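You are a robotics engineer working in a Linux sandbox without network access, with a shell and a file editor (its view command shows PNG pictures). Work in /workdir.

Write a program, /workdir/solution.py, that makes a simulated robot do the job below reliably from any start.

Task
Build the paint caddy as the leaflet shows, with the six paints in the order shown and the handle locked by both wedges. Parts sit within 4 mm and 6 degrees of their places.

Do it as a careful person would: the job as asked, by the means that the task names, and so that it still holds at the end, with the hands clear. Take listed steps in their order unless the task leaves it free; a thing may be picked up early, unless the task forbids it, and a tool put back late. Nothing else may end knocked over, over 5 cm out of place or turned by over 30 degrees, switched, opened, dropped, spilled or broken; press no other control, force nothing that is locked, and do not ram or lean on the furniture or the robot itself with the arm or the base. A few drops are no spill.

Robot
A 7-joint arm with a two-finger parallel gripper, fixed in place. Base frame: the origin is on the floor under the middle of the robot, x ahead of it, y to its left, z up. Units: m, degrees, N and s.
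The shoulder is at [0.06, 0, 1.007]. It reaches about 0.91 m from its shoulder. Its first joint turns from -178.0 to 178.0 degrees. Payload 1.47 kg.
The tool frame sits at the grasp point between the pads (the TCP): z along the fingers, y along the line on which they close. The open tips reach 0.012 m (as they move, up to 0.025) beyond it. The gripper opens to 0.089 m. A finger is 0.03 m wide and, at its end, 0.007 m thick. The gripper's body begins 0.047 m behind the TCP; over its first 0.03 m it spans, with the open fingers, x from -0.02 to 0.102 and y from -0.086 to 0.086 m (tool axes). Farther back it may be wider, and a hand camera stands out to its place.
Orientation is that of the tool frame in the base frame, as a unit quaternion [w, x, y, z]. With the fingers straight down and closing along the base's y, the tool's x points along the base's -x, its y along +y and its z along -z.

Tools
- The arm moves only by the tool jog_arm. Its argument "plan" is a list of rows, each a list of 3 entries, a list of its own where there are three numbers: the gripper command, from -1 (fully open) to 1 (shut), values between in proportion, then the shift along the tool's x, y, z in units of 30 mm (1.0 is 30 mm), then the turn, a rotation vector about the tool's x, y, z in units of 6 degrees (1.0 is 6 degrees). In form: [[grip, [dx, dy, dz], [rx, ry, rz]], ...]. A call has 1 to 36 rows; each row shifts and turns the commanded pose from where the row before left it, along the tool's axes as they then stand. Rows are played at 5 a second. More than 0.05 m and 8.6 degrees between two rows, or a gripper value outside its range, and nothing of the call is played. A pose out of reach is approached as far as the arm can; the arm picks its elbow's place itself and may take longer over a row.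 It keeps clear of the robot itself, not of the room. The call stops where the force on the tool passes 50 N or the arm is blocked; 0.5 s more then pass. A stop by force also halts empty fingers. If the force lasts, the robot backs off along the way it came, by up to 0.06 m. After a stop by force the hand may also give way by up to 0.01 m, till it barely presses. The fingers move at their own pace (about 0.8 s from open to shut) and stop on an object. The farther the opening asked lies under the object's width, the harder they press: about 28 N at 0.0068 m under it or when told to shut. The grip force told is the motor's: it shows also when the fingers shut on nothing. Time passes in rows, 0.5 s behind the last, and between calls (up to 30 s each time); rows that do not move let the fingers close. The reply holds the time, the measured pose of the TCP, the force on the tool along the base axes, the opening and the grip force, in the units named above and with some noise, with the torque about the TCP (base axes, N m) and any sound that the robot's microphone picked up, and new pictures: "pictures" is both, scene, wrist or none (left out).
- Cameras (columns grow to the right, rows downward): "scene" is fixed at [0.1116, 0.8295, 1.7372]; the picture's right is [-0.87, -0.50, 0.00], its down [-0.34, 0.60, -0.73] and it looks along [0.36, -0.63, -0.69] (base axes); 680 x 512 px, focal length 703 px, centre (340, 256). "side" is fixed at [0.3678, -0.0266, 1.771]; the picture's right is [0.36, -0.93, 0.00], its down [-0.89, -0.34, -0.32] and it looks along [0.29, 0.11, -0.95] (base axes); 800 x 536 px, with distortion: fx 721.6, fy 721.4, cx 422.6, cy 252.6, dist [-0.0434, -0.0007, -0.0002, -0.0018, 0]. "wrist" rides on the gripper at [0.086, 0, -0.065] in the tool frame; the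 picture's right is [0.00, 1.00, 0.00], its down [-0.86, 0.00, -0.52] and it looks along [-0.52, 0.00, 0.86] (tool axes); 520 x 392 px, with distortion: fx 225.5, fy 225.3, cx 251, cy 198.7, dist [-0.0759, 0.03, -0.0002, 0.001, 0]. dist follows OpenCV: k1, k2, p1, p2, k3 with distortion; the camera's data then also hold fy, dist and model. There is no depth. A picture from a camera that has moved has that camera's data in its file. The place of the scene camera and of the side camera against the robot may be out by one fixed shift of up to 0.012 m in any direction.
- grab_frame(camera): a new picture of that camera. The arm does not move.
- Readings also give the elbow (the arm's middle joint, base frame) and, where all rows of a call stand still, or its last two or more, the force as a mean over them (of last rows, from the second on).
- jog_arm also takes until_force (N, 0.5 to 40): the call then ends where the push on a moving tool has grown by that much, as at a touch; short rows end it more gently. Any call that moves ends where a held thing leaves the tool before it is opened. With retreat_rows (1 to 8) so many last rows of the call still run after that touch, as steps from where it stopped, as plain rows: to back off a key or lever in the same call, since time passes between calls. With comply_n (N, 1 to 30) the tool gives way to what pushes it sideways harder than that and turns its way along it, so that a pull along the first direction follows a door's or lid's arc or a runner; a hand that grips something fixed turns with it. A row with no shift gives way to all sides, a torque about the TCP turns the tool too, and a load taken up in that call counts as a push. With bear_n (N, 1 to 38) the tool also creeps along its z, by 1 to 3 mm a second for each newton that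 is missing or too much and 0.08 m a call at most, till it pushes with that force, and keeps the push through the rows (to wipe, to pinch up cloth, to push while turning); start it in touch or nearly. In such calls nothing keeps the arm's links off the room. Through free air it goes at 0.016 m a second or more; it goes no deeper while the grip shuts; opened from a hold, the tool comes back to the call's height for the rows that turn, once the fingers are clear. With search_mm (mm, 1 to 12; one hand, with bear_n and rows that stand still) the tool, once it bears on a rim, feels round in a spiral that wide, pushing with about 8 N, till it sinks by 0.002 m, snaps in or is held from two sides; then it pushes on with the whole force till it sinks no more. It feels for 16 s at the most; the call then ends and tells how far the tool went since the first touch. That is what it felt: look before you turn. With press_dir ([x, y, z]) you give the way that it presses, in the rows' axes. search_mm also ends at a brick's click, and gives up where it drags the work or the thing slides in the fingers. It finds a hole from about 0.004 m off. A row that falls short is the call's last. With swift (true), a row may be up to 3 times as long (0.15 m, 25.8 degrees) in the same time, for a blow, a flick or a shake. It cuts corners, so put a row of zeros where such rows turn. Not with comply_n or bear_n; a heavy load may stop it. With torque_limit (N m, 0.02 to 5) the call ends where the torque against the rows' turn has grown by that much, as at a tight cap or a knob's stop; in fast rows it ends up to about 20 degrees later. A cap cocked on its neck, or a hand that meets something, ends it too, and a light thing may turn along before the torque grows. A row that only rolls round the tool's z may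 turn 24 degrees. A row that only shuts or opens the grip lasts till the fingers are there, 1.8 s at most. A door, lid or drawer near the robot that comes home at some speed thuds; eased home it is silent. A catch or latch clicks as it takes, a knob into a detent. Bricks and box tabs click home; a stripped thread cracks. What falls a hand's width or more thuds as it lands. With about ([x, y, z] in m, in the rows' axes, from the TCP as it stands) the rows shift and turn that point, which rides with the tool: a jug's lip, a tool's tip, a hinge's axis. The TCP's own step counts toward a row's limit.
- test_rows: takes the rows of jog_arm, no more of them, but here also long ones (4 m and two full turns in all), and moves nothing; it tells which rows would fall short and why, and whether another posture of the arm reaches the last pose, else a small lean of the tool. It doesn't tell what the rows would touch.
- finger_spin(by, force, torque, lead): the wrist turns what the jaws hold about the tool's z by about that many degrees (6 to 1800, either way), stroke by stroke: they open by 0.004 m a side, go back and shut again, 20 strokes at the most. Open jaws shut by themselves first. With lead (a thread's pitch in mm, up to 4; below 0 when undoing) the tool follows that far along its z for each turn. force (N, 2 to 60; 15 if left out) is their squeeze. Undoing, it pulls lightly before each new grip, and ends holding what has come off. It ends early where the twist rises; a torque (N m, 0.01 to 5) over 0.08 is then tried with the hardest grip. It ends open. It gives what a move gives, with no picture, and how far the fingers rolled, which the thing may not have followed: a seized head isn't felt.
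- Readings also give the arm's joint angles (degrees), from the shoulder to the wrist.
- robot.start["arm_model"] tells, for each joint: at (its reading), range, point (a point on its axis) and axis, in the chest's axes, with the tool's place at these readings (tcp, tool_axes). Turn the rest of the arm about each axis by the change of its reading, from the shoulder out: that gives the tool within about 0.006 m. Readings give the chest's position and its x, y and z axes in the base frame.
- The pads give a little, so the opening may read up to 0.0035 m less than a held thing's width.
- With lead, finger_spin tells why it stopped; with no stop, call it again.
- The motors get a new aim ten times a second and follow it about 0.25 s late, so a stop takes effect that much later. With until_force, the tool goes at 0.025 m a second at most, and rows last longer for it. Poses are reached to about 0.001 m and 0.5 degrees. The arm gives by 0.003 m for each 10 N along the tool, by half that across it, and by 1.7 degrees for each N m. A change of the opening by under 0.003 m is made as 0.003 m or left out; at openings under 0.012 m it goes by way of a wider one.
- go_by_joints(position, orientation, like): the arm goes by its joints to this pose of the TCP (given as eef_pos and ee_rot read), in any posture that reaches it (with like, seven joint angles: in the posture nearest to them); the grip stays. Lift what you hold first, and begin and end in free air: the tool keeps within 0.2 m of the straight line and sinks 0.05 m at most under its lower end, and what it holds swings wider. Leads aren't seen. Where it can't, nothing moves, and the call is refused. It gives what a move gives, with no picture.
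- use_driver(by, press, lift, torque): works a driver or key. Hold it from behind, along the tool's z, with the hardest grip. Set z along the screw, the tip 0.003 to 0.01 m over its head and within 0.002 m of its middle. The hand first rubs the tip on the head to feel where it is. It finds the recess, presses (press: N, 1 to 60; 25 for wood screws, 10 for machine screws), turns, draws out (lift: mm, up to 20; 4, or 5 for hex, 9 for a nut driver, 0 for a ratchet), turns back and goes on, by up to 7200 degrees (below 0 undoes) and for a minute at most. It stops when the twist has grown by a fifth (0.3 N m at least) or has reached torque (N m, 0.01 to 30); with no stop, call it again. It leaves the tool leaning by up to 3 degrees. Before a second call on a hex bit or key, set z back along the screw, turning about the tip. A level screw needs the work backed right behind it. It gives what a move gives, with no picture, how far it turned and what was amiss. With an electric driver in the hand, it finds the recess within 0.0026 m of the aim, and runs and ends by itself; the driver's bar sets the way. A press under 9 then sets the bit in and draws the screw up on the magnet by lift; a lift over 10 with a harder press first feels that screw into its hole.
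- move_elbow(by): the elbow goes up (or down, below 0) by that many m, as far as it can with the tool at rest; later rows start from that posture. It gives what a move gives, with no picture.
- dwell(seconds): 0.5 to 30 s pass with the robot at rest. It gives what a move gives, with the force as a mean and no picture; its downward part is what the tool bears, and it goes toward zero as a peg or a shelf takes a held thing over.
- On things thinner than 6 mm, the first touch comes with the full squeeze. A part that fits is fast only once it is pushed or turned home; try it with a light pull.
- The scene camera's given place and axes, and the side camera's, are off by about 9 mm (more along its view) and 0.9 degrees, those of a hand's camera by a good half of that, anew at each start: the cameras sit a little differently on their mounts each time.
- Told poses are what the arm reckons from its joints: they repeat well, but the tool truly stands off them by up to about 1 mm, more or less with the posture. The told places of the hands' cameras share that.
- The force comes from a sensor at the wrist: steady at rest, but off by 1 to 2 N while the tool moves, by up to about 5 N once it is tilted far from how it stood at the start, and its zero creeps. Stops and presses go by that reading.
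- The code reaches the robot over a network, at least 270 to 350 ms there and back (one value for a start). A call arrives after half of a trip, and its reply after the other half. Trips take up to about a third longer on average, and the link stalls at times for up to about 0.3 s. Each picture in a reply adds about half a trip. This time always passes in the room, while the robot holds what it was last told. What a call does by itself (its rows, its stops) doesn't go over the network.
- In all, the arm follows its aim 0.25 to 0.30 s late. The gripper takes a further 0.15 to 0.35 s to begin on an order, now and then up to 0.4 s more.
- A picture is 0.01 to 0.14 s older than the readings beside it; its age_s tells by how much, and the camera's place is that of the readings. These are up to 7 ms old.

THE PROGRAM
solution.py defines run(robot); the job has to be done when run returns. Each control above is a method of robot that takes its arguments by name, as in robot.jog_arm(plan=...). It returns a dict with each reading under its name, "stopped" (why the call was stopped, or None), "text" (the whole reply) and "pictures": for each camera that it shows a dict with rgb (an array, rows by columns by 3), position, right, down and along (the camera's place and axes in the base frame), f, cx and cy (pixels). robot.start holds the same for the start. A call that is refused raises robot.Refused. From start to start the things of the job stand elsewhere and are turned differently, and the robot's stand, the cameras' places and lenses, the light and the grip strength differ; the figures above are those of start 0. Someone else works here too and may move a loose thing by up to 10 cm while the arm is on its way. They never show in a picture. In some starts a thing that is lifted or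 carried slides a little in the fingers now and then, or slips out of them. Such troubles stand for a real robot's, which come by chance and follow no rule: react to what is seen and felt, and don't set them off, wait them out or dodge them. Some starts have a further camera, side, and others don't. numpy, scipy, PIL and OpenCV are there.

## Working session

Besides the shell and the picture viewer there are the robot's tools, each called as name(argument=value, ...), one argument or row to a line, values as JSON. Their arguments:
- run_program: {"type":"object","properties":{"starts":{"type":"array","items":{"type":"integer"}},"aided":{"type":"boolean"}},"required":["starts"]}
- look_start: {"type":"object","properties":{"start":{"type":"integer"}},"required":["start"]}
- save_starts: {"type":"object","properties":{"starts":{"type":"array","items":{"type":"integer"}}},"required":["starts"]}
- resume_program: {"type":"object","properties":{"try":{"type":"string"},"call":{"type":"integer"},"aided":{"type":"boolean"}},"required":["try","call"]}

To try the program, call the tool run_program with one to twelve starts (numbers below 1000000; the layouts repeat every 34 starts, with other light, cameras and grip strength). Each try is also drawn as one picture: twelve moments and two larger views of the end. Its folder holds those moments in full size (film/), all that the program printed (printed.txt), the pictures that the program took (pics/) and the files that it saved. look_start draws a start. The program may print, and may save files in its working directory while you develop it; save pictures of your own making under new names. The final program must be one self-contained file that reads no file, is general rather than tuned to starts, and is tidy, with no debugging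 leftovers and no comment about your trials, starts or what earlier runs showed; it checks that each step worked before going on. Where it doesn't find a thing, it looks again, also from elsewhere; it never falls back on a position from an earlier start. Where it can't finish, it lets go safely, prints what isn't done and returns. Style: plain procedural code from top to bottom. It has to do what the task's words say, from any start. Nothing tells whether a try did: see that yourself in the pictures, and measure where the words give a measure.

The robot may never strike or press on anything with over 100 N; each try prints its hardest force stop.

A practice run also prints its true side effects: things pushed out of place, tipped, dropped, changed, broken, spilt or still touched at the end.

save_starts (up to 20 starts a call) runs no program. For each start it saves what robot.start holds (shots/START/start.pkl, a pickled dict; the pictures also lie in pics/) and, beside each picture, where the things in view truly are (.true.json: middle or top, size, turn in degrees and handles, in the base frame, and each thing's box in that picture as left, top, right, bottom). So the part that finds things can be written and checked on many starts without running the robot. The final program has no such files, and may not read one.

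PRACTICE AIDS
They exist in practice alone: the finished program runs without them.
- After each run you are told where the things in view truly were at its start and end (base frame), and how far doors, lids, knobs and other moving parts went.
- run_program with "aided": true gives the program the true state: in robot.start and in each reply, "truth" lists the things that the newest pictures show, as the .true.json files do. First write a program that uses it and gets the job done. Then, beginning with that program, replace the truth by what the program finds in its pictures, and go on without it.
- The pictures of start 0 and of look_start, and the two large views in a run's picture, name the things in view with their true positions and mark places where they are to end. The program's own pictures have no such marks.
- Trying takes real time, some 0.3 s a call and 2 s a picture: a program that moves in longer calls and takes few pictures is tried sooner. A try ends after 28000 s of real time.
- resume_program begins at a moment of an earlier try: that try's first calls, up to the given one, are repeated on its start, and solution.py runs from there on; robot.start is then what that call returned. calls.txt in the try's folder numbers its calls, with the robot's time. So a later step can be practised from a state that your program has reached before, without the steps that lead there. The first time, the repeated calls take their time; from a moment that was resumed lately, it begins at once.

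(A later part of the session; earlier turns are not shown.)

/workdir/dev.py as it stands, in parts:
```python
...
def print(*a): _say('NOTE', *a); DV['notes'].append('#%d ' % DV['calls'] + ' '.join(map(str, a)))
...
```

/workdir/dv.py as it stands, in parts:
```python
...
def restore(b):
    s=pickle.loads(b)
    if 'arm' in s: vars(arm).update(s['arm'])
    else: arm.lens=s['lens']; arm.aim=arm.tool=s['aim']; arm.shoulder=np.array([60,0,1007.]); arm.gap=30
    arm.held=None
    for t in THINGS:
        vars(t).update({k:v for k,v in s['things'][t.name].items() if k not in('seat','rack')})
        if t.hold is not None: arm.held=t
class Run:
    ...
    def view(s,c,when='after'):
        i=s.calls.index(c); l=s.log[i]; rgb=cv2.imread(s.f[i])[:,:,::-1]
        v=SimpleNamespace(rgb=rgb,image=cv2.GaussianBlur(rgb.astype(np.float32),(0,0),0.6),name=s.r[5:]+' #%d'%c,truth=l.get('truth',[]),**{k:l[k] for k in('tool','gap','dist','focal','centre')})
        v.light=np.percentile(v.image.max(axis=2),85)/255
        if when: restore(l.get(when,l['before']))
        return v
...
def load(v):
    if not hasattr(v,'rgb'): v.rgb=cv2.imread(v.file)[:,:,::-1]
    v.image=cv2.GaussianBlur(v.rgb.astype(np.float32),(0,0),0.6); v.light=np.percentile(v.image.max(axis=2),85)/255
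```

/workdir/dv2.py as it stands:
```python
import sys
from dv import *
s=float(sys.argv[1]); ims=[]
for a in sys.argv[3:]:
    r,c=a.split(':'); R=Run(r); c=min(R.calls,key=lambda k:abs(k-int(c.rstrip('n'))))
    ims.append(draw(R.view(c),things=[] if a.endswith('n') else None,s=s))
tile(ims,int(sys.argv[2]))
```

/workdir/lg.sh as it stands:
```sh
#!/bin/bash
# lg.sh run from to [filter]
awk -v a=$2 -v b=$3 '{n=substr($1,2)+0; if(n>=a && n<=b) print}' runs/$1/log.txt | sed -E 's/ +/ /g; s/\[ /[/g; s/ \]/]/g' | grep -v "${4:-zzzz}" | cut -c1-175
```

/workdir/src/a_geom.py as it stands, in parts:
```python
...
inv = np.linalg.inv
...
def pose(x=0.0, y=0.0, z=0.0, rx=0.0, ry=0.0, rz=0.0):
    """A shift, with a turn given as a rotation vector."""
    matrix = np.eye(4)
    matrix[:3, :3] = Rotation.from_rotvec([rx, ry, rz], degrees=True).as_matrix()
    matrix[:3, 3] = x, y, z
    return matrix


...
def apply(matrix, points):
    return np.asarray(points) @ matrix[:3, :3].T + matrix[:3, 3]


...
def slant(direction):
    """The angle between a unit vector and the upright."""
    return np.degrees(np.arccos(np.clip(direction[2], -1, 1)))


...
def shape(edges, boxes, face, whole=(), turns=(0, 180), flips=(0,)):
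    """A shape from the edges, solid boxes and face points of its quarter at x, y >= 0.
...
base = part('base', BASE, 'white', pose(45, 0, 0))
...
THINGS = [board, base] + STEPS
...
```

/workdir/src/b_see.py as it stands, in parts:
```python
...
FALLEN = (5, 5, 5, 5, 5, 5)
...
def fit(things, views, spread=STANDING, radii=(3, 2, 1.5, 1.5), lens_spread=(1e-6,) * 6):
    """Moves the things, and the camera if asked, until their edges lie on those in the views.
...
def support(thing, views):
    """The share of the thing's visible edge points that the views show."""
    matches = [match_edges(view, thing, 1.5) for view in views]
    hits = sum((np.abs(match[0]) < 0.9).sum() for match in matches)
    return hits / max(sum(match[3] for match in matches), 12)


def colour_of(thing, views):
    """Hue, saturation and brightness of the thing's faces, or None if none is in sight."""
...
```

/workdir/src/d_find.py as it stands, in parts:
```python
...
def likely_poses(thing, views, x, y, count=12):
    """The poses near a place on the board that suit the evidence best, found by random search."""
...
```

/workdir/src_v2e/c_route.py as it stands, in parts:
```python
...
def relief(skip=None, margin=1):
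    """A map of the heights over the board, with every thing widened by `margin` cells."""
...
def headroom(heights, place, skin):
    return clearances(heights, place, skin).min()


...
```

run_program(
  starts=[34,38,44,58,60,35,36,37,40,42,45,46],
  aided=true,
)

```text
start 34: the program ran to its end; ended at 1899 s after 721 calls; force stops 0; side effects: none; picture: runs/035_start34/film.png
truly, at the start (base frame, m): caddy side middle [0.647, 0.315, 0.774], turned -90.0 degrees; caddy side middle [0.702, 0.315, 0.774], turned -90.0 degrees; caddy divider middle [0.757, 0.315, 0.774], turned -90.0 degrees; bottle deck middle [0.725, -0.195, 0.762], turned -90.0 degrees; sealed red paint middle [0.612, -0.265, 0.799], turned -82.0 degrees; sealed orange paint middle [0.542, -0.125, 0.799], turned -104.0 degrees; sealed yellow paint middle [0.612, -0.195, 0.799], turned -70.0 degrees; sealed green paint middle [0.542, -0.265, 0.799], turned -95.0 degrees; sealed blue paint middle [0.612, -0.125, 0.799], turned -78.0 degrees; sealed purple paint middle [0.542, -0.195, 0.799], turned -108.0 degrees; caddy handle middle [0.552, 0.06, 0.765], turned -90.0 degrees; handle wedge middle [0.557, 0.275, 0.778], turned -90.0 degrees; handle wedge middle [0.557, 0.35, 0.778], turned -90.0 degrees; caddy base middle [0.692, 0.06, 0.836], turned -90.0 degrees
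truly, at the end (base frame, m): caddy side middle [0.644, 0.059, 0.783], turned -90.0 degrees; caddy side middle [0.738, 0.059, 0.783], turned -90.0 degrees; caddy divider middle [0.691, 0.059, 0.783], turned -90.0 degrees; bottle deck middle [0.691, 0.06, 0.812], turned -90.0 degrees; sealed red paint middle [0.669, 0.114, 0.808], turned -82.0 degrees; sealed orange paint middle [0.668, 0.06, 0.808], turned -102.0 degrees; sealed yellow paint middle [0.668, 0.006, 0.808], turned -80.0 degrees; sealed green paint middle [0.716, 0.114, 0.808], turned -95.0 degrees; sealed blue paint middle [0.715, 0.059, 0.808], turned 160.0 degrees; sealed purple paint middle [0.713, 0.006, 0.808], turned -115.0 degrees; caddy handle middle [0.691, 0.059, 0.905], turned -90.0 degrees; handle wedge middle [0.691, -0.041, 0.914], turned -90.0 degrees; handle wedge middle [0.69, 0.159, 0.914], turned -90.0 degrees; caddy base middle [0.691, 0.059, 0.836], turned -90.0 degrees; paint caddy work board middle [0.647, 0.06, 0.757], turned -90.0 degrees; paint caddy leaflet middle [1.004, -0.048, 0.873], turned -89.0 degrees
#121 deck: injected drop; #213 blue paint: injected drop; #311 purple paint: injected drop; #496 yellow paint: it is not to be seen; #571 handle: injected drop; #592 handle: the hand does not get round it; #721 The caddy is built.
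left: []

start 38: the program ran to its end; ended at 1672 s after 635 calls; force stops 0; side effects: none; picture: runs/035_start38/film.png
truly, at the start (base frame, m): caddy side middle [0.547, 0.265, 0.774], turned -90.0 degrees; caddy side middle [0.602, 0.265, 0.774], turned -90.0 degrees; caddy divider middle [0.657, 0.265, 0.774], turned -90.0 degrees; bottle deck middle [0.625, -0.245, 0.762], turned -90.0 degrees; sealed red paint middle [0.512, -0.315, 0.799], turned -82.0 degrees; sealed orange paint middle [0.442, -0.175, 0.799], turned -104.0 degrees; sealed yellow paint middle [0.512, -0.245, 0.799], turned -70.0 degrees; sealed green paint middle [0.442, -0.315, 0.799], turned -95.0 degrees; sealed blue paint middle [0.512, -0.175, 0.799], turned -78.0 degrees; sealed purple paint middle [0.442, -0.245, 0.799], turned -108.0 degrees; caddy handle middle [0.452, 0.01, 0.765], turned -90.0 degrees; handle wedge middle [0.457, 0.225, 0.778], turned -90.0 degrees; handle wedge middle [0.457, 0.3, 0.778], turned -90.0 degrees
truly, at the end (base frame, m): caddy side middle [0.545, 0.009, 0.783], turned -90.0 degrees; caddy side middle [0.639, 0.01, 0.783], turned 90.0 degrees; caddy divider middle [0.591, 0.01, 0.783], turned -89.0 degrees; bottle deck middle [0.592, 0.011, 0.812], turned -90.0 degrees; sealed red paint middle [0.569, 0.065, 0.808], turned -81.0 degrees; sealed orange paint middle [0.57, 0.011, 0.808], turned -103.0 degrees; sealed yellow paint middle [0.568, -0.044, 0.808], turned -70.0 degrees; sealed green paint middle [0.616, 0.066, 0.808], turned -95.0 degrees; sealed blue paint middle [0.617, 0.011, 0.808], turned -79.0 degrees; sealed purple paint middle [0.617, -0.044, 0.808], turned -107.0 degrees; caddy handle middle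 [0.591, 0.01, 0.905], turned -89.0 degrees; handle wedge middle [0.592, -0.089, 0.914], turned -89.0 degrees; handle wedge middle [0.591, 0.11, 0.914], turned -90.0 degrees; caddy base middle [0.592, 0.01, 0.836], turned -89.0 degrees; paint caddy work board middle [0.547, 0.01, 0.757], turned -90.0 degrees; paint caddy leaflet middle [0.872, 0.098, 0.873], turned -103.0 degrees
#57 back side: injected drop; #78 back side: there is no room to take it; #202 deck: injected drop; #232 deck: it met something on its way; #335 blue paint: injected drop; #481 handle: injected drop; #570 left wedge: injected drop; #635 The caddy is built.
left: []

start 44: the program ran to its end; ended at 1514 s after 589 calls; force stops 0; side effects: none; picture: runs/035_start44/film.png
truly, at the start (base frame, m): caddy side middle [0.597, 0.415, 0.774], turned -90.0 degrees; caddy side middle [0.652, 0.415, 0.774], turned -90.0 degrees; caddy divider middle [0.707, 0.415, 0.774], turned -90.0 degrees; bottle deck middle [0.675, -0.095, 0.762], turned -90.0 degrees; sealed red paint middle [0.562, -0.165, 0.799], turned -82.0 degrees; sealed orange paint middle [0.492, -0.025, 0.799], turned -104.0 degrees; sealed yellow paint middle [0.562, -0.095, 0.799], turned -70.0 degrees; sealed green paint middle [0.492, -0.165, 0.799], turned -95.0 degrees; sealed blue paint middle [0.562, -0.025, 0.799], turned -78.0 degrees; sealed purple paint middle [0.492, -0.095, 0.799], turned -108.0 degrees; caddy handle middle [0.502, 0.16, 0.765], turned -90.0 degrees; handle wedge middle [0.507, 0.375, 0.778], turned -90.0 degrees; handle wedge middle [0.507, 0.45, 0.778], turned -90.0 degrees; caddy base middle [0.642, 0.16, 0.836], turned -90.0 degrees; paint caddy work board middle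 [0.597, 0.16, 0.757], turned -90.0 degrees
truly, at the end (base frame, m): caddy side middle [0.594, 0.159, 0.783], turned -90.0 degrees; caddy side middle [0.688, 0.158, 0.783], turned -90.0 degrees; caddy divider middle [0.641, 0.159, 0.783], turned -90.0 degrees; bottle deck middle [0.641, 0.159, 0.812], turned -90.0 degrees; sealed red paint middle [0.617, 0.213, 0.808], turned -82.0 degrees; sealed orange paint middle [0.617, 0.159, 0.808], turned -104.0 degrees; sealed yellow paint middle [0.618, 0.106, 0.808], turned -70.0 degrees; sealed green paint middle [0.663, 0.213, 0.808], turned -96.0 degrees; sealed blue paint middle [0.664, 0.159, 0.808], turned -79.0 degrees; sealed purple paint middle [0.663, 0.106, 0.808], turned -117.0 degrees; caddy handle middle [0.641, 0.16, 0.905], turned -91.0 degrees; handle wedge middle [0.64, 0.06, 0.914], turned -90.0 degrees; handle wedge middle [0.642, 0.259, 0.914], turned -91.0 degrees; caddy base middle [0.641, 0.159, 0.836], turned -90.0 degrees; paint caddy work board middle [0.597, 0.16, 0.757], turned -90.0 degrees; paint caddy leaflet middle [0.929, 0.233, 0.873], turned -85.0 degrees
#33 front side: it has moved in the fingers; #216 blue paint: it slipped out of the fingers; #290 red paint: injected drop; #396 handle: injected drop; #480 right wedge: it slipped out of the fingers; #589 The caddy is built.
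left: []

start 58: the program ran to its end; ended at 1422 s after 543 calls; force stops 0; side effects: none; picture: runs/035_start58/film.png
truly, at the start (base frame, m): caddy side middle [0.547, 0.315, 0.774], turned -90.0 degrees; caddy side middle [0.602, 0.315, 0.774], turned -90.0 degrees; caddy divider middle [0.657, 0.315, 0.774], turned -90.0 degrees; bottle deck middle [0.625, -0.195, 0.762], turned -90.0 degrees; sealed red paint middle [0.512, -0.265, 0.799], turned -82.0 degrees; sealed orange paint middle [0.442, -0.125, 0.799], turned -104.0 degrees; sealed yellow paint middle [0.512, -0.195, 0.799], turned -70.0 degrees; sealed green paint middle [0.442, -0.265, 0.799], turned -95.0 degrees; sealed blue paint middle [0.512, -0.125, 0.799], turned -78.0 degrees; sealed purple paint middle [0.442, -0.195, 0.799], turned -108.0 degrees; caddy handle middle [0.452, 0.06, 0.765], turned -90.0 degrees; handle wedge middle [0.457, 0.275, 0.778], turned -90.0 degrees; handle wedge middle [0.457, 0.35, 0.778], turned -90.0 degrees; caddy base middle [0.592, 0.06, 0.836], turned -90.0 degrees; paint caddy work board middle [0.547, 0.06, 0.757], turned -90.0 degrees
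truly, at the end (base frame, m): caddy side middle [0.546, 0.06, 0.783], turned -90.0 degrees; caddy side middle [0.64, 0.059, 0.783], turned -90.0 degrees; caddy divider middle [0.593, 0.06, 0.783], turned -90.0 degrees; bottle deck middle [0.593, 0.059, 0.812], turned -90.0 degrees; sealed red paint middle [0.57, 0.113, 0.808], turned -82.0 degrees; sealed orange paint middle [0.57, 0.059, 0.808], turned -103.0 degrees; sealed yellow paint middle [0.571, 0.005, 0.808], turned -69.0 degrees; sealed green paint middle [0.616, 0.113, 0.808], turned -97.0 degrees; sealed blue paint middle [0.617, 0.059, 0.808], turned -77.0 degrees; sealed purple paint middle [0.617, 0.006, 0.808], turned -107.0 degrees; caddy handle middle [0.593, 0.06, 0.905], turned -90.0 degrees; handle wedge middle [0.593, -0.04, 0.914], turned -90.0 degrees; handle wedge middle [0.591, 0.159, 0.914], turned -90.0 degrees; caddy base middle [0.593, 0.06, 0.836], turned -90.0 degrees; paint caddy work board middle [0.547, 0.06, 0.757], turned -90.0 degrees; paint caddy leaflet middle [0.853, 0.105, 0.873], turned -89.0 degrees
#32 front side: injected drop; #136 deck: injected drop; #157 deck: the hand does not get round it; #188 deck: it slipped out of the fingers; #473 right wedge: injected drop; #499 right wedge: it slipped out of the fingers; #543 The caddy is built.
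left: []

start 60: the program ran to its end; ended at 1381 s after 510 calls; force stops 0; side effects: none; picture: runs/035_start60/film.png
truly, at the start (base frame, m): caddy side middle [0.647, 0.365, 0.774], turned -90.0 degrees; caddy side middle [0.702, 0.365, 0.774], turned -90.0 degrees; caddy divider middle [0.757, 0.365, 0.774], turned -90.0 degrees; bottle deck middle [0.725, -0.145, 0.762], turned -90.0 degrees; sealed red paint middle [0.612, -0.215, 0.799], turned -82.0 degrees; sealed orange paint middle [0.542, -0.075, 0.799], turned -104.0 degrees; sealed yellow paint middle [0.612, -0.145, 0.799], turned -70.0 degrees; sealed green paint middle [0.542, -0.215, 0.799], turned -95.0 degrees; sealed blue paint middle [0.612, -0.075, 0.799], turned -78.0 degrees; sealed purple paint middle [0.542, -0.145, 0.799], turned -108.0 degrees; caddy handle middle [0.552, 0.11, 0.765], turned -90.0 degrees; handle wedge middle [0.557, 0.325, 0.778], turned -90.0 degrees; handle wedge middle [0.557, 0.4, 0.778], turned -90.0 degrees
truly, at the end (base frame, m): caddy side middle [0.645, 0.11, 0.783], turned -90.0 degrees; caddy side middle [0.739, 0.109, 0.783], turned -90.0 degrees; caddy divider middle [0.692, 0.11, 0.783], turned -90.0 degrees; bottle deck middle [0.692, 0.109, 0.812], turned -90.0 degrees; sealed red paint middle [0.669, 0.163, 0.808], turned -81.0 degrees; sealed orange paint middle [0.669, 0.108, 0.808], turned -103.0 degrees; sealed yellow paint middle [0.669, 0.056, 0.808], turned -69.0 degrees; sealed green paint middle [0.714, 0.163, 0.808], turned -95.0 degrees; sealed blue paint middle [0.716, 0.11, 0.808], turned -78.0 degrees; sealed purple paint middle [0.716, 0.056, 0.808], turned -107.0 degrees; caddy handle middle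 [0.692, 0.11, 0.905], turned -89.0 degrees; handle wedge middle [0.693, 0.01, 0.914], turned 90.0 degrees; handle wedge middle [0.691, 0.209, 0.914], turned -89.0 degrees; caddy base middle [0.692, 0.11, 0.836], turned -90.0 degrees; paint caddy work board middle [0.647, 0.11, 0.757], turned -90.0 degrees; paint caddy leaflet middle [1.023, 0.147, 0.873], turned -89.0 degrees
#371 left wedge: injected drop; #432 right wedge: injected drop; #510 The caddy is built.
left: []

start 35: the program ran to its end; ended at 1373 s after 519 calls; force stops 0; side effects: none; picture: runs/035_start35/film.png
truly, at the start (base frame, m): caddy side middle [0.647, 0.315, 0.774], turned -90.0 degrees; caddy side middle [0.702, 0.315, 0.774], turned -90.0 degrees; caddy divider middle [0.757, 0.315, 0.774], turned -90.0 degrees; bottle deck middle [0.725, -0.195, 0.762], turned -90.0 degrees; sealed red paint middle [0.612, -0.265, 0.799], turned -82.0 degrees; sealed orange paint middle [0.542, -0.125, 0.799], turned -104.0 degrees; sealed yellow paint middle [0.612, -0.195, 0.799], turned -70.0 degrees; sealed green paint middle [0.542, -0.265, 0.799], turned -95.0 degrees; sealed blue paint middle [0.612, -0.125, 0.799], turned -78.0 degrees; sealed purple paint middle [0.542, -0.195, 0.799], turned -108.0 degrees; caddy handle middle [0.552, 0.06, 0.765], turned -90.0 degrees; handle wedge middle [0.557, 0.275, 0.778], turned -90.0 degrees; handle wedge middle [0.557, 0.35, 0.778], turned -90.0 degrees
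truly, at the end (base frame, m): caddy side middle [0.645, 0.06, 0.783], turned -90.0 degrees; caddy side middle [0.739, 0.059, 0.783], turned -90.0 degrees; caddy divider middle [0.692, 0.059, 0.783], turned -90.0 degrees; bottle deck middle [0.691, 0.06, 0.812], turned -90.0 degrees; sealed red paint middle [0.668, 0.115, 0.808], turned -82.0 degrees; sealed orange paint middle [0.667, 0.059, 0.808], turned -104.0 degrees; sealed yellow paint middle [0.668, 0.006, 0.808], turned -70.0 degrees; sealed green paint middle [0.714, 0.114, 0.808], turned -97.0 degrees; sealed blue paint middle [0.715, 0.059, 0.808], turned -78.0 degrees; sealed purple paint middle [0.715, 0.005, 0.808], turned -108.0 degrees; caddy handle middle [0.692, 0.06, 0.905], turned -90.0 degrees; handle wedge middle [0.691, -0.039, 0.914], turned -90.0 degrees; handle wedge middle [0.692, 0.159, 0.914], turned -90.0 degrees; caddy base middle [0.692, 0.06, 0.836], turned -90.0 degrees; paint caddy work board middle [0.647, 0.06, 0.757], turned -90.0 degrees; paint caddy leaflet middle [0.932, 0.027, 0.873], turned -89.0 degrees
#86 divider: injected drop; #181 deck: injected drop; #477 right wedge: injected drop; #519 The caddy is built.
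left: []

start 36: the program ran to its end; ended at 1299 s after 485 calls; force stops 0; side effects: none; picture: runs/035_start36/film.png
truly, at the start (base frame, m): caddy side middle [0.697, 0.215, 0.774], turned -90.0 degrees; caddy side middle [0.752, 0.215, 0.774], turned -90.0 degrees; caddy divider middle [0.807, 0.215, 0.774], turned -90.0 degrees; bottle deck middle [0.775, -0.295, 0.762], turned -90.0 degrees; sealed red paint middle [0.662, -0.365, 0.799], turned -82.0 degrees; sealed orange paint middle [0.592, -0.225, 0.799], turned -104.0 degrees; sealed yellow paint middle [0.662, -0.295, 0.799], turned -70.0 degrees; sealed green paint middle [0.592, -0.365, 0.799], turned -95.0 degrees; sealed blue paint middle [0.662, -0.225, 0.799], turned -78.0 degrees; sealed purple paint middle [0.592, -0.295, 0.799], turned -108.0 degrees; caddy handle middle [0.602, -0.04, 0.765], turned -90.0 degrees; handle wedge middle [0.607, 0.175, 0.778], turned -90.0 degrees; handle wedge middle [0.607, 0.25, 0.778], turned -90.0 degrees
truly, at the end (base frame, m): caddy side middle [0.695, -0.04, 0.783], turned -90.0 degrees; caddy side middle [0.789, -0.039, 0.783], turned -90.0 degrees; caddy divider middle [0.742, -0.039, 0.783], turned -90.0 degrees; bottle deck middle [0.742, -0.039, 0.812], turned -90.0 degrees; sealed red paint middle [0.719, 0.015, 0.808], turned -82.0 degrees; sealed orange paint middle [0.718, -0.039, 0.808], turned -104.0 degrees; sealed yellow paint middle [0.72, -0.093, 0.808], turned -70.0 degrees; sealed green paint middle [0.767, 0.015, 0.808], turned -97.0 degrees; sealed blue paint middle [0.765, -0.039, 0.808], turned -78.0 degrees; sealed purple paint middle [0.765, -0.093, 0.808], turned -108.0 degrees; caddy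 handle middle [0.742, -0.039, 0.905], turned -90.0 degrees; handle wedge middle [0.741, -0.138, 0.914], turned -90.0 degrees; handle wedge middle [0.741, 0.06, 0.914], turned -90.0 degrees; caddy base middle [0.742, -0.039, 0.836], turned -90.0 degrees; paint caddy work board middle [0.697, -0.04, 0.757], turned -90.0 degrees; paint caddy leaflet middle [1.022, -0.147, 0.873], turned -100.0 degrees
#61 back side: injected drop; #177 green paint: injected drop; #421 right wedge: injected drop; #485 The caddy is built.
left: []

start 37: the program ran to its end; ended at 1442 s after 563 calls; force stops 0; side effects: none; picture: runs/035_start37/film.png
truly, at the start (base frame, m): caddy side middle [0.597, 0.315, 0.774], turned -90.0 degrees; caddy side middle [0.652, 0.315, 0.774], turned -90.0 degrees; caddy divider middle [0.707, 0.315, 0.774], turned -90.0 degrees; bottle deck middle [0.675, -0.195, 0.762], turned -90.0 degrees; sealed red paint middle [0.562, -0.265, 0.799], turned -82.0 degrees; sealed orange paint middle [0.492, -0.125, 0.799], turned -104.0 degrees; sealed yellow paint middle [0.562, -0.195, 0.799], turned -70.0 degrees; sealed green paint middle [0.492, -0.265, 0.799], turned -95.0 degrees; sealed blue paint middle [0.562, -0.125, 0.799], turned -78.0 degrees; sealed purple paint middle [0.492, -0.195, 0.799], turned -108.0 degrees; caddy handle middle [0.502, 0.06, 0.765], turned -90.0 degrees; handle wedge middle [0.507, 0.275, 0.778], turned -90.0 degrees; handle wedge middle [0.507, 0.35, 0.778], turned -90.0 degrees
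truly, at the end (base frame, m): caddy side middle [0.595, 0.06, 0.783], turned -91.0 degrees; caddy side middle [0.689, 0.059, 0.783], turned -91.0 degrees; caddy divider middle [0.642, 0.06, 0.783], turned -91.0 degrees; bottle deck middle [0.643, 0.06, 0.812], turned -91.0 degrees; sealed red paint middle [0.621, 0.114, 0.808], turned -79.0 degrees; sealed orange paint middle [0.619, 0.059, 0.808], turned -114.0 degrees; sealed yellow paint middle [0.619, 0.006, 0.808], turned -70.0 degrees; sealed green paint middle [0.668, 0.113, 0.808], turned -96.0 degrees; sealed blue paint middle [0.667, 0.059, 0.808], turned -79.0 degrees; sealed purple paint middle [0.667, 0.006, 0.808], turned -109.0 degrees; caddy handle middle [0.642, 0.06, 0.905], turned -91.0 degrees; handle wedge middle [0.64, -0.039, 0.914], turned -90.0 degrees; handle wedge middle [0.643, 0.159, 0.914], turned -91.0 degrees; caddy base middle [0.642, 0.06, 0.836], turned -91.0 degrees; paint caddy work board middle [0.597, 0.06, 0.757], turned -90.0 degrees; paint caddy leaflet middle [0.882, 0.02, 0.873], turned -96.0 degrees
#81 divider: injected drop; #277 red paint: injected drop; #326 orange paint: injected drop; #427 handle: injected drop; #463 handle: it jams in the windows; #563 The caddy is built.
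left: []

start 40: the program ran to its end; ended at 1445 s after 546 calls; force stops 0; side effects: none; picture: runs/035_start40/film.png
truly, at the start (base frame, m): caddy side middle [0.547, 0.365, 0.774], turned -90.0 degrees; caddy side middle [0.602, 0.365, 0.774], turned -90.0 degrees; caddy divider middle [0.657, 0.365, 0.774], turned -90.0 degrees; bottle deck middle [0.625, -0.145, 0.762], turned -90.0 degrees; sealed red paint middle [0.512, -0.215, 0.799], turned -82.0 degrees; sealed orange paint middle [0.442, -0.075, 0.799], turned -104.0 degrees; sealed yellow paint middle [0.512, -0.145, 0.799], turned -70.0 degrees; sealed green paint middle [0.442, -0.215, 0.799], turned -95.0 degrees; sealed blue paint middle [0.512, -0.075, 0.799], turned -78.0 degrees; sealed purple paint middle [0.442, -0.145, 0.799], turned -108.0 degrees; caddy handle middle [0.452, 0.11, 0.765], turned -90.0 degrees; handle wedge middle [0.457, 0.325, 0.778], turned -90.0 degrees; handle wedge middle [0.457, 0.4, 0.778], turned -90.0 degrees
truly, at the end (base frame, m): caddy side middle [0.545, 0.11, 0.783], turned -90.0 degrees; caddy side middle [0.639, 0.111, 0.783], turned -90.0 degrees; caddy divider middle [0.592, 0.11, 0.783], turned -90.0 degrees; bottle deck middle [0.592, 0.111, 0.812], turned -90.0 degrees; sealed red paint middle [0.57, 0.164, 0.808], turned -82.0 degrees; sealed orange paint middle [0.568, 0.111, 0.808], turned -101.0 degrees; sealed yellow paint middle [0.569, 0.057, 0.808], turned -65.0 degrees; sealed green paint middle [0.616, 0.164, 0.808], turned -60.0 degrees; sealed blue paint middle [0.616, 0.112, 0.808], turned -78.0 degrees; sealed purple paint middle [0.616, 0.057, 0.808], turned -114.0 degrees; caddy handle middle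 [0.592, 0.11, 0.905], turned -90.0 degrees; handle wedge middle [0.592, 0.011, 0.914], turned -89.0 degrees; handle wedge middle [0.591, 0.209, 0.914], turned -90.0 degrees; caddy base middle [0.592, 0.11, 0.836], turned -90.0 degrees; paint caddy work board middle [0.547, 0.11, 0.757], turned -90.0 degrees; paint caddy leaflet middle [0.911, 0.092, 0.873], turned -109.0 degrees
#32 front side: injected drop; #59 front side: it has moved in the fingers; #101 back side: it met something on its way; #102 back side: it slipped out of the fingers; #128 back side: it has moved in the fingers; #171 divider: injected drop; #261 green paint: injected drop; #502 right wedge: injected drop; #546 The caddy is built.
left: []

start 42: the program ran to its end; ended at 1743 s after 652 calls; force stops 0; side effects: none; picture: runs/035_start42/film.png
truly, at the start (base frame, m): caddy side middle [0.597, 0.415, 0.774], turned -90.0 degrees; caddy side middle [0.652, 0.415, 0.774], turned -90.0 degrees; caddy divider middle [0.707, 0.415, 0.774], turned -90.0 degrees; bottle deck middle [0.675, -0.095, 0.762], turned -90.0 degrees; sealed red paint middle [0.562, -0.165, 0.799], turned -82.0 degrees; sealed orange paint middle [0.492, -0.025, 0.799], turned -104.0 degrees; sealed yellow paint middle [0.562, -0.095, 0.799], turned -70.0 degrees; sealed green paint middle [0.492, -0.165, 0.799], turned -95.0 degrees; sealed blue paint middle [0.562, -0.025, 0.799], turned -78.0 degrees; sealed purple paint middle [0.492, -0.095, 0.799], turned -108.0 degrees; caddy handle middle [0.502, 0.16, 0.765], turned -90.0 degrees; handle wedge middle [0.507, 0.375, 0.778], turned -90.0 degrees; handle wedge middle [0.507, 0.45, 0.778], turned -90.0 degrees
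truly, at the end (base frame, m): caddy side middle [0.595, 0.16, 0.783], turned -90.0 degrees; caddy side middle [0.689, 0.16, 0.783], turned -90.0 degrees; caddy divider middle [0.642, 0.16, 0.783], turned -90.0 degrees; bottle deck middle [0.642, 0.16, 0.812], turned -90.0 degrees; sealed red paint middle [0.62, 0.214, 0.808], turned -81.0 degrees; sealed orange paint middle [0.619, 0.161, 0.808], turned -104.0 degrees; sealed yellow paint middle [0.618, 0.107, 0.808], turned -69.0 degrees; sealed green paint middle [0.666, 0.215, 0.808], turned -125.0 degrees; sealed blue paint middle [0.666, 0.161, 0.808], turned -64.0 degrees; sealed purple paint middle [0.667, 0.107, 0.808], turned -108.0 degrees; caddy handle middle [0.642, 0.161, 0.905], turned -90.0 degrees; handle wedge middle [0.642, 0.061, 0.914], turned -90.0 degrees; handle wedge middle [0.642, 0.26, 0.914], turned -90.0 degrees; caddy base middle [0.642, 0.16, 0.836], turned -90.0 degrees; paint caddy work board middle [0.597, 0.16, 0.757], turned -90.0 degrees; paint caddy leaflet middle [0.967, 0.215, 0.873], turned -101.0 degrees
#32 front side: injected drop; #128 divider: injected drop; #252 green paint: injected drop; #277 green paint: it slipped out of the fingers; #298 green paint: the hand does not get round it; #494 handle: it has slid in the fingers; #540 handle: injected drop; #608 right wedge: injected drop; #652 The caddy is built.
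left: []

start 45: the program ran to its end; ended at 2500 s after 861 calls; force stops 0; side effects: none; picture: runs/035_start45/film.png
truly, at the start (base frame, m): caddy side middle [0.547, 0.365, 0.774], turned -90.0 degrees; caddy side middle [0.602, 0.365, 0.774], turned -90.0 degrees; caddy divider middle [0.657, 0.365, 0.774], turned -90.0 degrees; bottle deck middle [0.625, -0.145, 0.762], turned -90.0 degrees; sealed red paint middle [0.512, -0.215, 0.799], turned -82.0 degrees; sealed orange paint middle [0.442, -0.075, 0.799], turned -104.0 degrees; sealed yellow paint middle [0.512, -0.145, 0.799], turned -70.0 degrees; sealed green paint middle [0.442, -0.215, 0.799], turned -95.0 degrees; sealed blue paint middle [0.512, -0.075, 0.799], turned -78.0 degrees; sealed purple paint middle [0.442, -0.145, 0.799], turned -108.0 degrees; caddy handle middle [0.452, 0.11, 0.765], turned -90.0 degrees; handle wedge middle [0.457, 0.325, 0.778], turned -90.0 degrees; handle wedge middle [0.457, 0.4, 0.778], turned -90.0 degrees; caddy base middle [0.592, 0.11, 0.836], turned -90.0 degrees; paint caddy work board middle [0.547, 0.11, 0.757], turned -90.0 degrees
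truly, at the end (base frame, m): caddy side middle [0.545, 0.11, 0.783], turned -89.0 degrees; caddy side middle [0.639, 0.111, 0.783], turned -89.0 degrees; caddy divider middle [0.592, 0.11, 0.783], turned -89.0 degrees; bottle deck middle [0.553, 0.004, 0.841], turned -146.0 degrees; sealed red paint middle [0.512, -0.215, 0.799], turned -82.0 degrees; sealed orange paint middle [0.442, -0.075, 0.799], turned -104.0 degrees; sealed yellow paint middle [0.512, -0.145, 0.799], turned -70.0 degrees; sealed green paint middle [0.442, -0.215, 0.799], turned -95.0 degrees; sealed blue paint middle [0.512, -0.075, 0.799], turned -78.0 degrees; sealed purple paint middle [0.442, -0.145, 0.799], turned -108.0 degrees; caddy handle middle [0.452, 0.11, 0.765], turned -90.0 degrees; handle wedge middle [0.457, 0.325, 0.778], turned -90.0 degrees; handle wedge middle [0.457, 0.4, 0.778], turned -90.0 degrees; caddy base middle [0.592, 0.11, 0.836], turned -89.0 degrees; paint caddy work board middle [0.547, 0.11, 0.757], turned -90.0 degrees; paint caddy leaflet middle [0.893, 0.125, 0.873], turned -72.0 degrees
#162 divider: it met something over its place; #202 deck: injected drop; #277 deck: it is not to be seen; #350 deck: it is not to be seen; #423 deck: it is not to be seen; #496 deck: it is not to be seen; #569 deck: it is not to be seen; #642 deck: it is not to be seen; #715 deck: it is not to be seen; #788 deck: it is not to be seen; #861 deck: it is not to be seen; #861 Not done: deck, green paint, blue paint, purple paint, red paint, orange paint, yellow paint, handle, left wedge, right wedge
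left: ['deck', 'green paint', 'blue paint', 'purple paint', 'red paint', 'orange paint', 'yellow paint', 'handle', 'left wedge', 'right wedge']

start 46: the program ran to its end; ended at 1602 s after 595 calls; force stops 0; side effects: none; picture: runs/035_start46/film.png
truly, at the start (base frame, m): caddy side middle [0.647, 0.315, 0.774], turned -90.0 degrees; caddy side middle [0.702, 0.315, 0.774], turned -90.0 degrees; caddy divider middle [0.757, 0.315, 0.774], turned -90.0 degrees; bottle deck middle [0.725, -0.195, 0.762], turned -90.0 degrees; sealed red paint middle [0.612, -0.265, 0.799], turned -82.0 degrees; sealed orange paint middle [0.542, -0.125, 0.799], turned -104.0 degrees; sealed yellow paint middle [0.612, -0.195, 0.799], turned -70.0 degrees; sealed green paint middle [0.542, -0.265, 0.799], turned -95.0 degrees; sealed blue paint middle [0.612, -0.125, 0.799], turned -78.0 degrees; sealed purple paint middle [0.542, -0.195, 0.799], turned -108.0 degrees; caddy handle middle [0.552, 0.06, 0.765], turned -90.0 degrees; handle wedge middle [0.557, 0.275, 0.778], turned -90.0 degrees; handle wedge middle [0.557, 0.35, 0.778], turned -90.0 degrees; caddy base middle [0.692, 0.06, 0.836], turned -90.0 degrees; paint caddy work board middle [0.647, 0.06, 0.757], turned -90.0 degrees
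truly, at the end (base frame, m): caddy side middle [0.646, 0.06, 0.783], turned -89.0 degrees; caddy side middle [0.739, 0.061, 0.783], turned -89.0 degrees; caddy divider middle [0.692, 0.06, 0.783], turned -89.0 degrees; bottle deck middle [0.692, 0.061, 0.812], turned -89.0 degrees; sealed red paint middle [0.669, 0.115, 0.808], turned -81.0 degrees; sealed orange paint middle [0.669, 0.059, 0.808], turned -89.0 degrees; sealed yellow paint middle [0.671, 0.007, 0.808], turned -69.0 degrees; sealed green paint middle [0.714, 0.116, 0.808], turned -95.0 degrees; sealed blue paint middle [0.716, 0.062, 0.808], turned -78.0 degrees; sealed purple paint middle [0.718, 0.007, 0.808], turned -107.0 degrees; caddy handle middle [0.692, 0.061, 0.905], turned -89.0 degrees; handle wedge middle [0.693, -0.038, 0.914], turned -89.0 degrees; handle wedge middle [0.69, 0.161, 0.914], turned -89.0 degrees; caddy base middle [0.692, 0.06, 0.836], turned -89.0 degrees; paint caddy work board middle [0.647, 0.06, 0.757], turned -90.0 degrees; paint caddy leaflet middle [0.99, 0.066, 0.873], turned -98.0 degrees
#32 front side: injected drop; #108 divider: injected drop; #182 divider: it met something over its place; #227 deck: injected drop; #406 orange paint: injected drop; #528 left wedge: injected drop; #595 The caddy is built.
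left: []
```

```bash
cd /workdir && cp -r src src_v2f && ./lg.sh 035_start45 150 166 'fit work' | head -30; ./lg.sh 035_start45 200 280 '  fit' | head -20;  ./lg.sh 035_start46 176 184 'fit work'; python dv2.py 1 3 035_start45:207 035_start45:209 035_start45:211 035_start45:213 035_start45:215 035_start45:217 2>&1 | tail -3; grep -o '^#[0-9]* t[0-9]* *SPOT.*' runs/035_start45/log.txt | head -3; python -c "
from dv import *
print([c for c in Run('035_start45').calls if 200<c<230])"
```

```text
#151 t415 fit divider [0.16 0. -0.11 -0. 0. 0.04] sup 0.96 [65.16 254.47 -0.17 -0. 0. -0.33]
#151 t415 fit divider [0.01 0.32 0.02 -0. 0. -0.01] sup 0.98 [65.17 254.79 -0.15 -0. 0. -0.33]
#153 t422 move ok [65.3 232.19 43.9 -0.02 0.01 89.62] err [0.4 0.26 -0.05 -0.01 -0.01 0.05] F [0.1, 0.0, 0.0] [0.01, 0.01, 0.01]
#154 t423 fit divider [0.39 -0. 0.03 -0. 0. -0.2] sup 0.61 [65.56 254.79 -0.03 -0. 0. -0.53]
#154 t423 fit divider [0.01 -0. 0.02 -0. 0. -0.01] sup 0.59 [65.57 254.79 -0.01 -0. 0. -0.54]
#154 t423 fit divider [0.05 -0. 0.08 0. 0. 0.05] sup 0.62 [65.2 251.99 0.01 -0. 0. -0.28]
#154 t423 fit divider [0.01 0. 0.08 0. 0. 0.] sup 0.62 [65.21 251.99 0.09 -0. 0. -0.28]
#156 t426 shut 6.0 26.9 [0.2, 0.0, 0.1]
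#156 t426 ROUTE 0s 69 [66 254 31 -1] [16 252 31 -1] [-29 207 31 10] [-74 186 19 -1] [-95 139 19 -1] [-96 91 19 -1] [-87 42 19 -1] [-69 9 78 30] [-21 6 79 30] [0 0 78 30]
#159 t452 move ok [-0.21 -0.03 77.68 -0.17 0. 29.94] err [0.2 -0.18 0.38 0.04 -0.16 0.06] F [0.5, -0.2, 0.0] [0.04, 0.05, 0.01]
#160 t453 HELD truth-est [-0.45 0.53 2.08] yaw -60.0 tilt 3 est [-0.02 -0.02 30.05]
#160 t453 hold [-0. 0.27 0. 0.09 -0. 0.1] sup 0.78 slid 0.3 turned 0.1 
#160 t453 fit base [-0.66 -0.03 0.18 -0. -0. -0.13] sup 0.81 board 0.81
#161 t457 move ok [0.22 1.16 72.72 0.49 -0.08 0.47] err [0.79 0.34 0.47 -0.08 0.49 -0.46] F [2.0, 1.1, -0.4] [0.44, -0.06, 0.53]
#162 t460 move ok [-0.13 -0.41 73.01 -0.03 -0.08 29.97] err [-0.26 -0.38 -0.03 -0.07 -0.04 0.03] F [0.3, -0.3, 0.0] [0.04, 0.02, 0.02]
#162 t460 NOTE divider: it met something over its place
#162 t460 --- step
#162 t460 PUT divider [-90.98 0.45 -0.18 0. 0. -0.17] att [0. -0.08 90.02]
#162 t460 ROUTE 0s 18 [0 0 78 30] [-13 3 79 30] [-25 3 79 30] [-37 3 78 30] [-49 3 78 30] [-61 3 78 30] [-73 3 78 30] [-85 3 78 30] [-88 3 28 0] [-91 0 19 0]
#163 t468 move ok [-91.05 0.07 18.05 0.08 0. -0.02] err [-0.45 -0.01 0.81 0. 0.08 -0.15] F [0.4, 0.5, -0.3] [-0.06, 0.06, 0.02]
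#164 t471 move STOP [-90.23 0.17 10.11 0.49 -0.24 0.14] err [-0.65 0.7 -0.04 -0.24 0.49 -0.31] F [0.7, 0.2, 1.6] [0.19, 0.09, 0.01]
#166 t475 --- step
#166 t475 TAKE divider tool [0. -23. 44. 127.28 127.28 0.] w 6 26 slack 0.0 att [0.01 0.01 89.91]
#200 t550 shut 48.9 27.3 [0.7, 0.7, 0.1]
#200 t550 ROUTE 0s 44 [29 -255 29 -1] [5 -225 29 -1] [-3 -198 193 0] [-3 -168 193 0] [-2 -138 193 0] [-2 -108 193 0] [-1 -78 193 0] [-1 -48 193 0] [0 -18 193 0] [0 0 193 0]
#201 t563 move ok [-3.72 -156.33 191.59 0.02 -0.27 0.2] err [-1.16 -0.53 1.4 -0.16 0.21 -0.2] F [0.4, 0.3, -0.2] [-0.01, 0.05, 0.01]
#201 t563 INJECT [-3.72 -156.33 191.59 0.02 -0.27 0.2]
#202 t564 move ok [-4.01 -112.32 207.15 -0.13 -0.12 41.05] err [-2.14 -0.07 0.71 -0.16 0.21 -0.05] F [-0.4, -1.5, 1.3] [-0.1, 0.08, 0.02]
#202 t564 NOTE deck: injected drop
#202 t564 --- step
#207 t572 truth bottle deck [-39.98 -104.79 93.25] -146.0 75
#217 t593 fit work board [0.2 0.31 0.15 0. -0. 0.02] sup 0.85 [-45.09 1.59 0.27 0. -0. -0.95]
#217 t593 fit base [0.21 0.33 0.12 -0. 0. -0.02] sup 0.69 board 0.85
#217 t593 fit base [0.2 -0.37 0.12 -0. 0. -0.02] sup 0.68 board 0.85
#217 t593 SPOT deck False 11s 
#229 t629 fit work board [-0.07 0.13 0.31 0. -0. 0.01] sup 0.84 [-45.58 1.06 0.19 0. -0. -0.94]
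#229 t629 fit base [0.13 0.05 -0.15 -0. 0. 0.03] sup 0.69 board 0.84
#229 t629 fit base [0.13 0.05 -0.15 -0. 0. 0.03] sup 0.69 board 0.84
#229 t629 SPOT deck False 14s 
#241 t664 fit work board [0.1 -0.26 -0.29 0. 0. -0.01] sup 0.80 [-45.54 0.65 -0.14 0. -0. -0.99]
#241 t664 fit base [-0.31 0.22 -0.05 0. 0. -0.11] sup 0.44 board 0.80
#241 t664 fit base [-0.35 -0.48 -0.05 0. 0. -0.11] sup 0.44 board 0.80
#241 t664 SPOT deck False 8s 
#176 t481 fit divider [0.22 -0. 0.12 0. 0. -0.05] sup 0.90 [-105.21 -14.03 0.28 -0. -0. -0.04]
#176 t481 fit divider [0. -0. 0.11 0. 0. -0.] sup 0.90 [-105.21 -14.03 0.39 -0. -0. -0.04]
#178 t485 shut 5.9 20.3 [-0.8, -0.2, 0.3]
#178 t485 ROUTE 0s 20 [-105 -14 19 0] [-93 -3 19 0] [-81 9 19 0] [-72 9 78 10] [-66 9 78 30] [-54 9 78 30] [-42 9 78 30] [-30 3 78 30] [-18 3 79 30] [-6 3 79 30] [0 0 78 30]
#179 t494 move ok [0.03 0.09 77.64 -0.16 0.06 30.17] err [0.17 0.22 0.12 0.1 -0.14 -0.17] F [-0.7, -0.1, -0.3] [0.0, -0.11, 0.0]
#180 t495 HELD truth-est [0.09 0.58 1.98] yaw -60.0 tilt 3 est [-0.17 0.01 30.26]
#180 t495 hold [-0. -0.17 2.25 -0.01 -0. 0.05] sup 0.96 slid 2.3 turned 0.0 
#180 t495 fit base [-0.35 -0.36 -0.11 -0. -0. 0.11] sup 0.91 board 0.93
#181 t499 move ok [0.12 0.35 72.82 0.08 -0.01 0.09] err [0.28 0.15 0.21 -0.01 0.08 -0.09] F [-0.9, -0.9, -0.3] [0.29, -0.15, 0.43]
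#182 t502 move ok [0.03 -0.3 72.78 -0.24 -0.19 29.82] err [-0.05 -0.3 0.11 -0.12 -0.28 0.18] F [-0.6, -0.3, -0.2] [0.03, -0.09, 0.0]
#182 t502 NOTE divider: it met something over its place
#182 t502 --- step
#182 t502 PUT divider [-90.06 0.86 0.11 0. 0. -0.05] att [0.08 0.01 90.02]
#182 t502 ROUTE 0s 18 [0 0 78 30] [-12 7 79 30] [-24 7 79 30] [-36 7 78 30] [-48 10 78 30] [-60 10 78 30] [-72 10 78 30] [-75 10 46 0] [-87 4 19 0] [-90 1 19 0]
#183 t510 move ok [-89.91 0.39 19.32 -0.16 -0.09 0.09] err [-0.34 0.13 -0.28 -0.09 -0.16 -0.14] F [-0.4, 0.0, 0.0] [-0.02, -0.06, 0.0]
#184 t514 move STOP [-90.14 0.76 2.95 -0.08 -0.18 0.08] err [-0.04 -0.17 0.03 -0.18 -0.08 -0.14] F [-0.3, -0.2, 0.4] [0.06, -0.07, -0.01]
#71 t176   SPOT back side True 27s sup 0.90
#101 t267   SPOT back side True 15s sup 0.74
#217 t593   SPOT deck False 11s 
[207, 209, 211, 213, 215, 217, 219, 221, 223, 225, 227, 229]
```

```bash
cd /workdir && python dv2.py 1 3 035_start45:207 035_start45:209 035_start45:211 035_start45:213 035_start45:215 035_start45:217 2>&1 | tail -3; ls t*.py | tr '\n' ' '; grep -l spot_ t*.py
```

```text
t1.py t10.py t11.py t12.py t13.py t14.py t15.py t16.py t17.py t18.py t2.py t20.py t21.py t22.py t23.py t24.py t25.py t26.py t27.py t28.py t29.py t3.py t30.py t31.py t32.py t33.py t34.py t4.py t5.py t6.py t7.py t8.py t9.py t9f.py t_hold.py tr.py t14.py
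t16.py
```

View /workdir/pics/a.png

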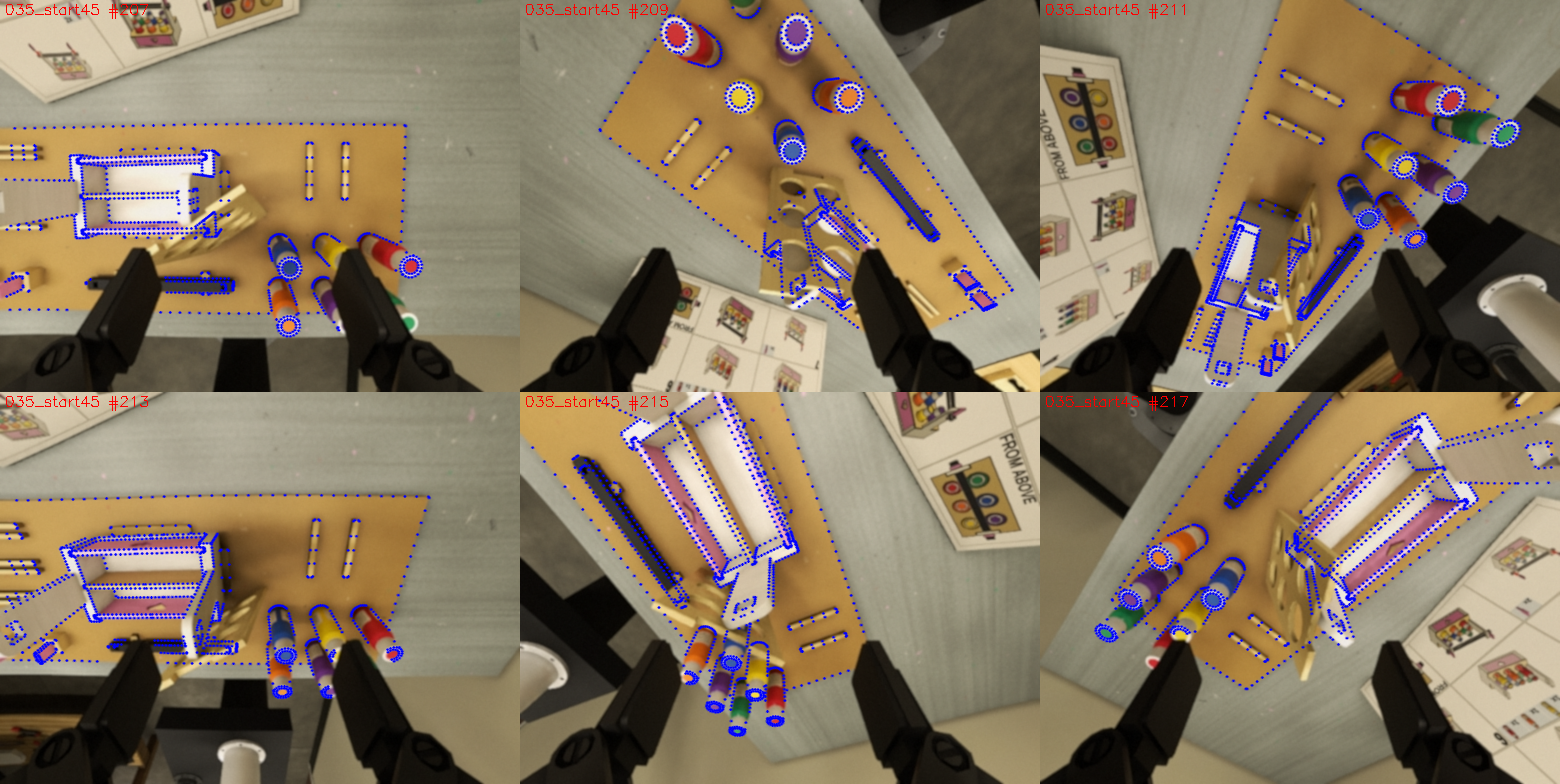

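```bash
cd /workdir && cat t16.py; cat > t35.py <<'E'
from dv import *
import sys
R=Run(sys.argv[1])
for c in sys.argv[2:]:
    d=pickle.load(open(f'{R.r}/spot_{c}.pkl','rb')); views=[R.view(k,None) for k in d['calls']]; restore(d['snap'])
    t=[t for t in THINGS if t.name==d['name']][0]
    print(c,t.name,d['x'].__round__(),d['y'].__round__(),'board colour',np.array(colour_of(board,views)))
    H=relief(); G=likely_poses(t,views,d['x'],d['y']); t.lost=False
    for t.pose in G[:6]:
        fit([t],views,FALLEN,(4,3,3,2,1.5,1.5))
        print('  ',apply(inv(base.pose)@t.pose,t.shape.middle).round(),'slant %.0f sup %.2f'%(slant(t.pose[:3,2]),support(t,views)),np.array(colour_of(t,views)),'head %.1f'%headroom(H,t.pose,t.shape.skin))
E
python t35.py 035_start45 217 229
```

```text
from dv import *
import sys,glob,re
# t16 names run:call ... : redo spots, compare with the truth
def one(r,c):
    R=Run(r); d=pickle.load(open(f'runs/{r}/spot_{c}.pkl','rb'))
    if not any(n in d['name'] for n in sys.argv[1].split(',')): return
    views=[R.view(k,None) for k in d['calls']]; restore(d['snap'])
    t=[t for t in THINGS if t.name==d['name']][0]; t.views=[]
    tr=[1000*np.array(k['centre']) for v in views for k in v.truth if t.name.split()[-1] in k['name']]
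    t0=time.time(); ok=spot(t,views,d['x'],d['y'],0.55)
    e=min([norm(apply(t.pose,t.shape.middle)-p) for p in tr]+[999])
    print(r,c,t.name,ok,'sup %.2f err %.1f slant %.0f'%(support(t,views),e,slant(t.pose[:3,2])) if ok else '','%.0fs'%(time.time()-t0),flush=True)
for a in sys.argv[2:]:
    if ':' in a: one(*a.split(':'))
    else:
        for r in sorted(glob.glob('runs/'+a+'*')):
            for c in sorted(int(re.findall(r'spot_(\d+)',f)[0]) for f in glob.glob(r+'/spot_*.pkl'))[:6]: one(r[5:],c)
217 deck 44 -140 board colour [36.24  0.62  0.67]
   [-149.  124.   96.] slant 47 sup 0.12 [40.49  0.36  0.37] head 53.6
   [-149.   71.   96.] slant 47 sup 0.20 [39.51  0.39  0.38] head 53.4
   [-143.  132.  101.] slant 47 sup 0.15 [39.99  0.38  0.37] head 37.3
   [-137.  102.  108.] slant 47 sup 0.17 [39.97  0.42  0.36] head 53.9
   [-196.  101.   59.] slant 8 sup 0.12 [40.26  0.36  0.38] head 40.3
   [-163.   85.   81.] slant 47 sup 0.25 [38.51  0.31  0.38] head 12.9
229 deck 69 -165 board colour [36.02  0.62  0.68]
   [ 107. -378.  -67.] slant 85 sup 0.18 [37.98  0.43  0.62] head -114.4
   [ 105. -390.  -52.] slant 85 sup 0.14 [38.48  0.36  0.61] head -112.0
   [ 106. -335.  -54.] slant 85 sup 0.19 [38.22  0.36  0.62] head -100.5
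   [ 107. -367.  -63.] slant 85 sup 0.18 [38.06  0.51  0.63] head -149.7
   [ 106. -321.  -57.] slant 86 sup 0.25 [38.19  0.54  0.61] head -114.4
   [ 105. -323.  -37.] slant 85 sup 0.23 [38.31  0.35  0.62] head -123.7
```

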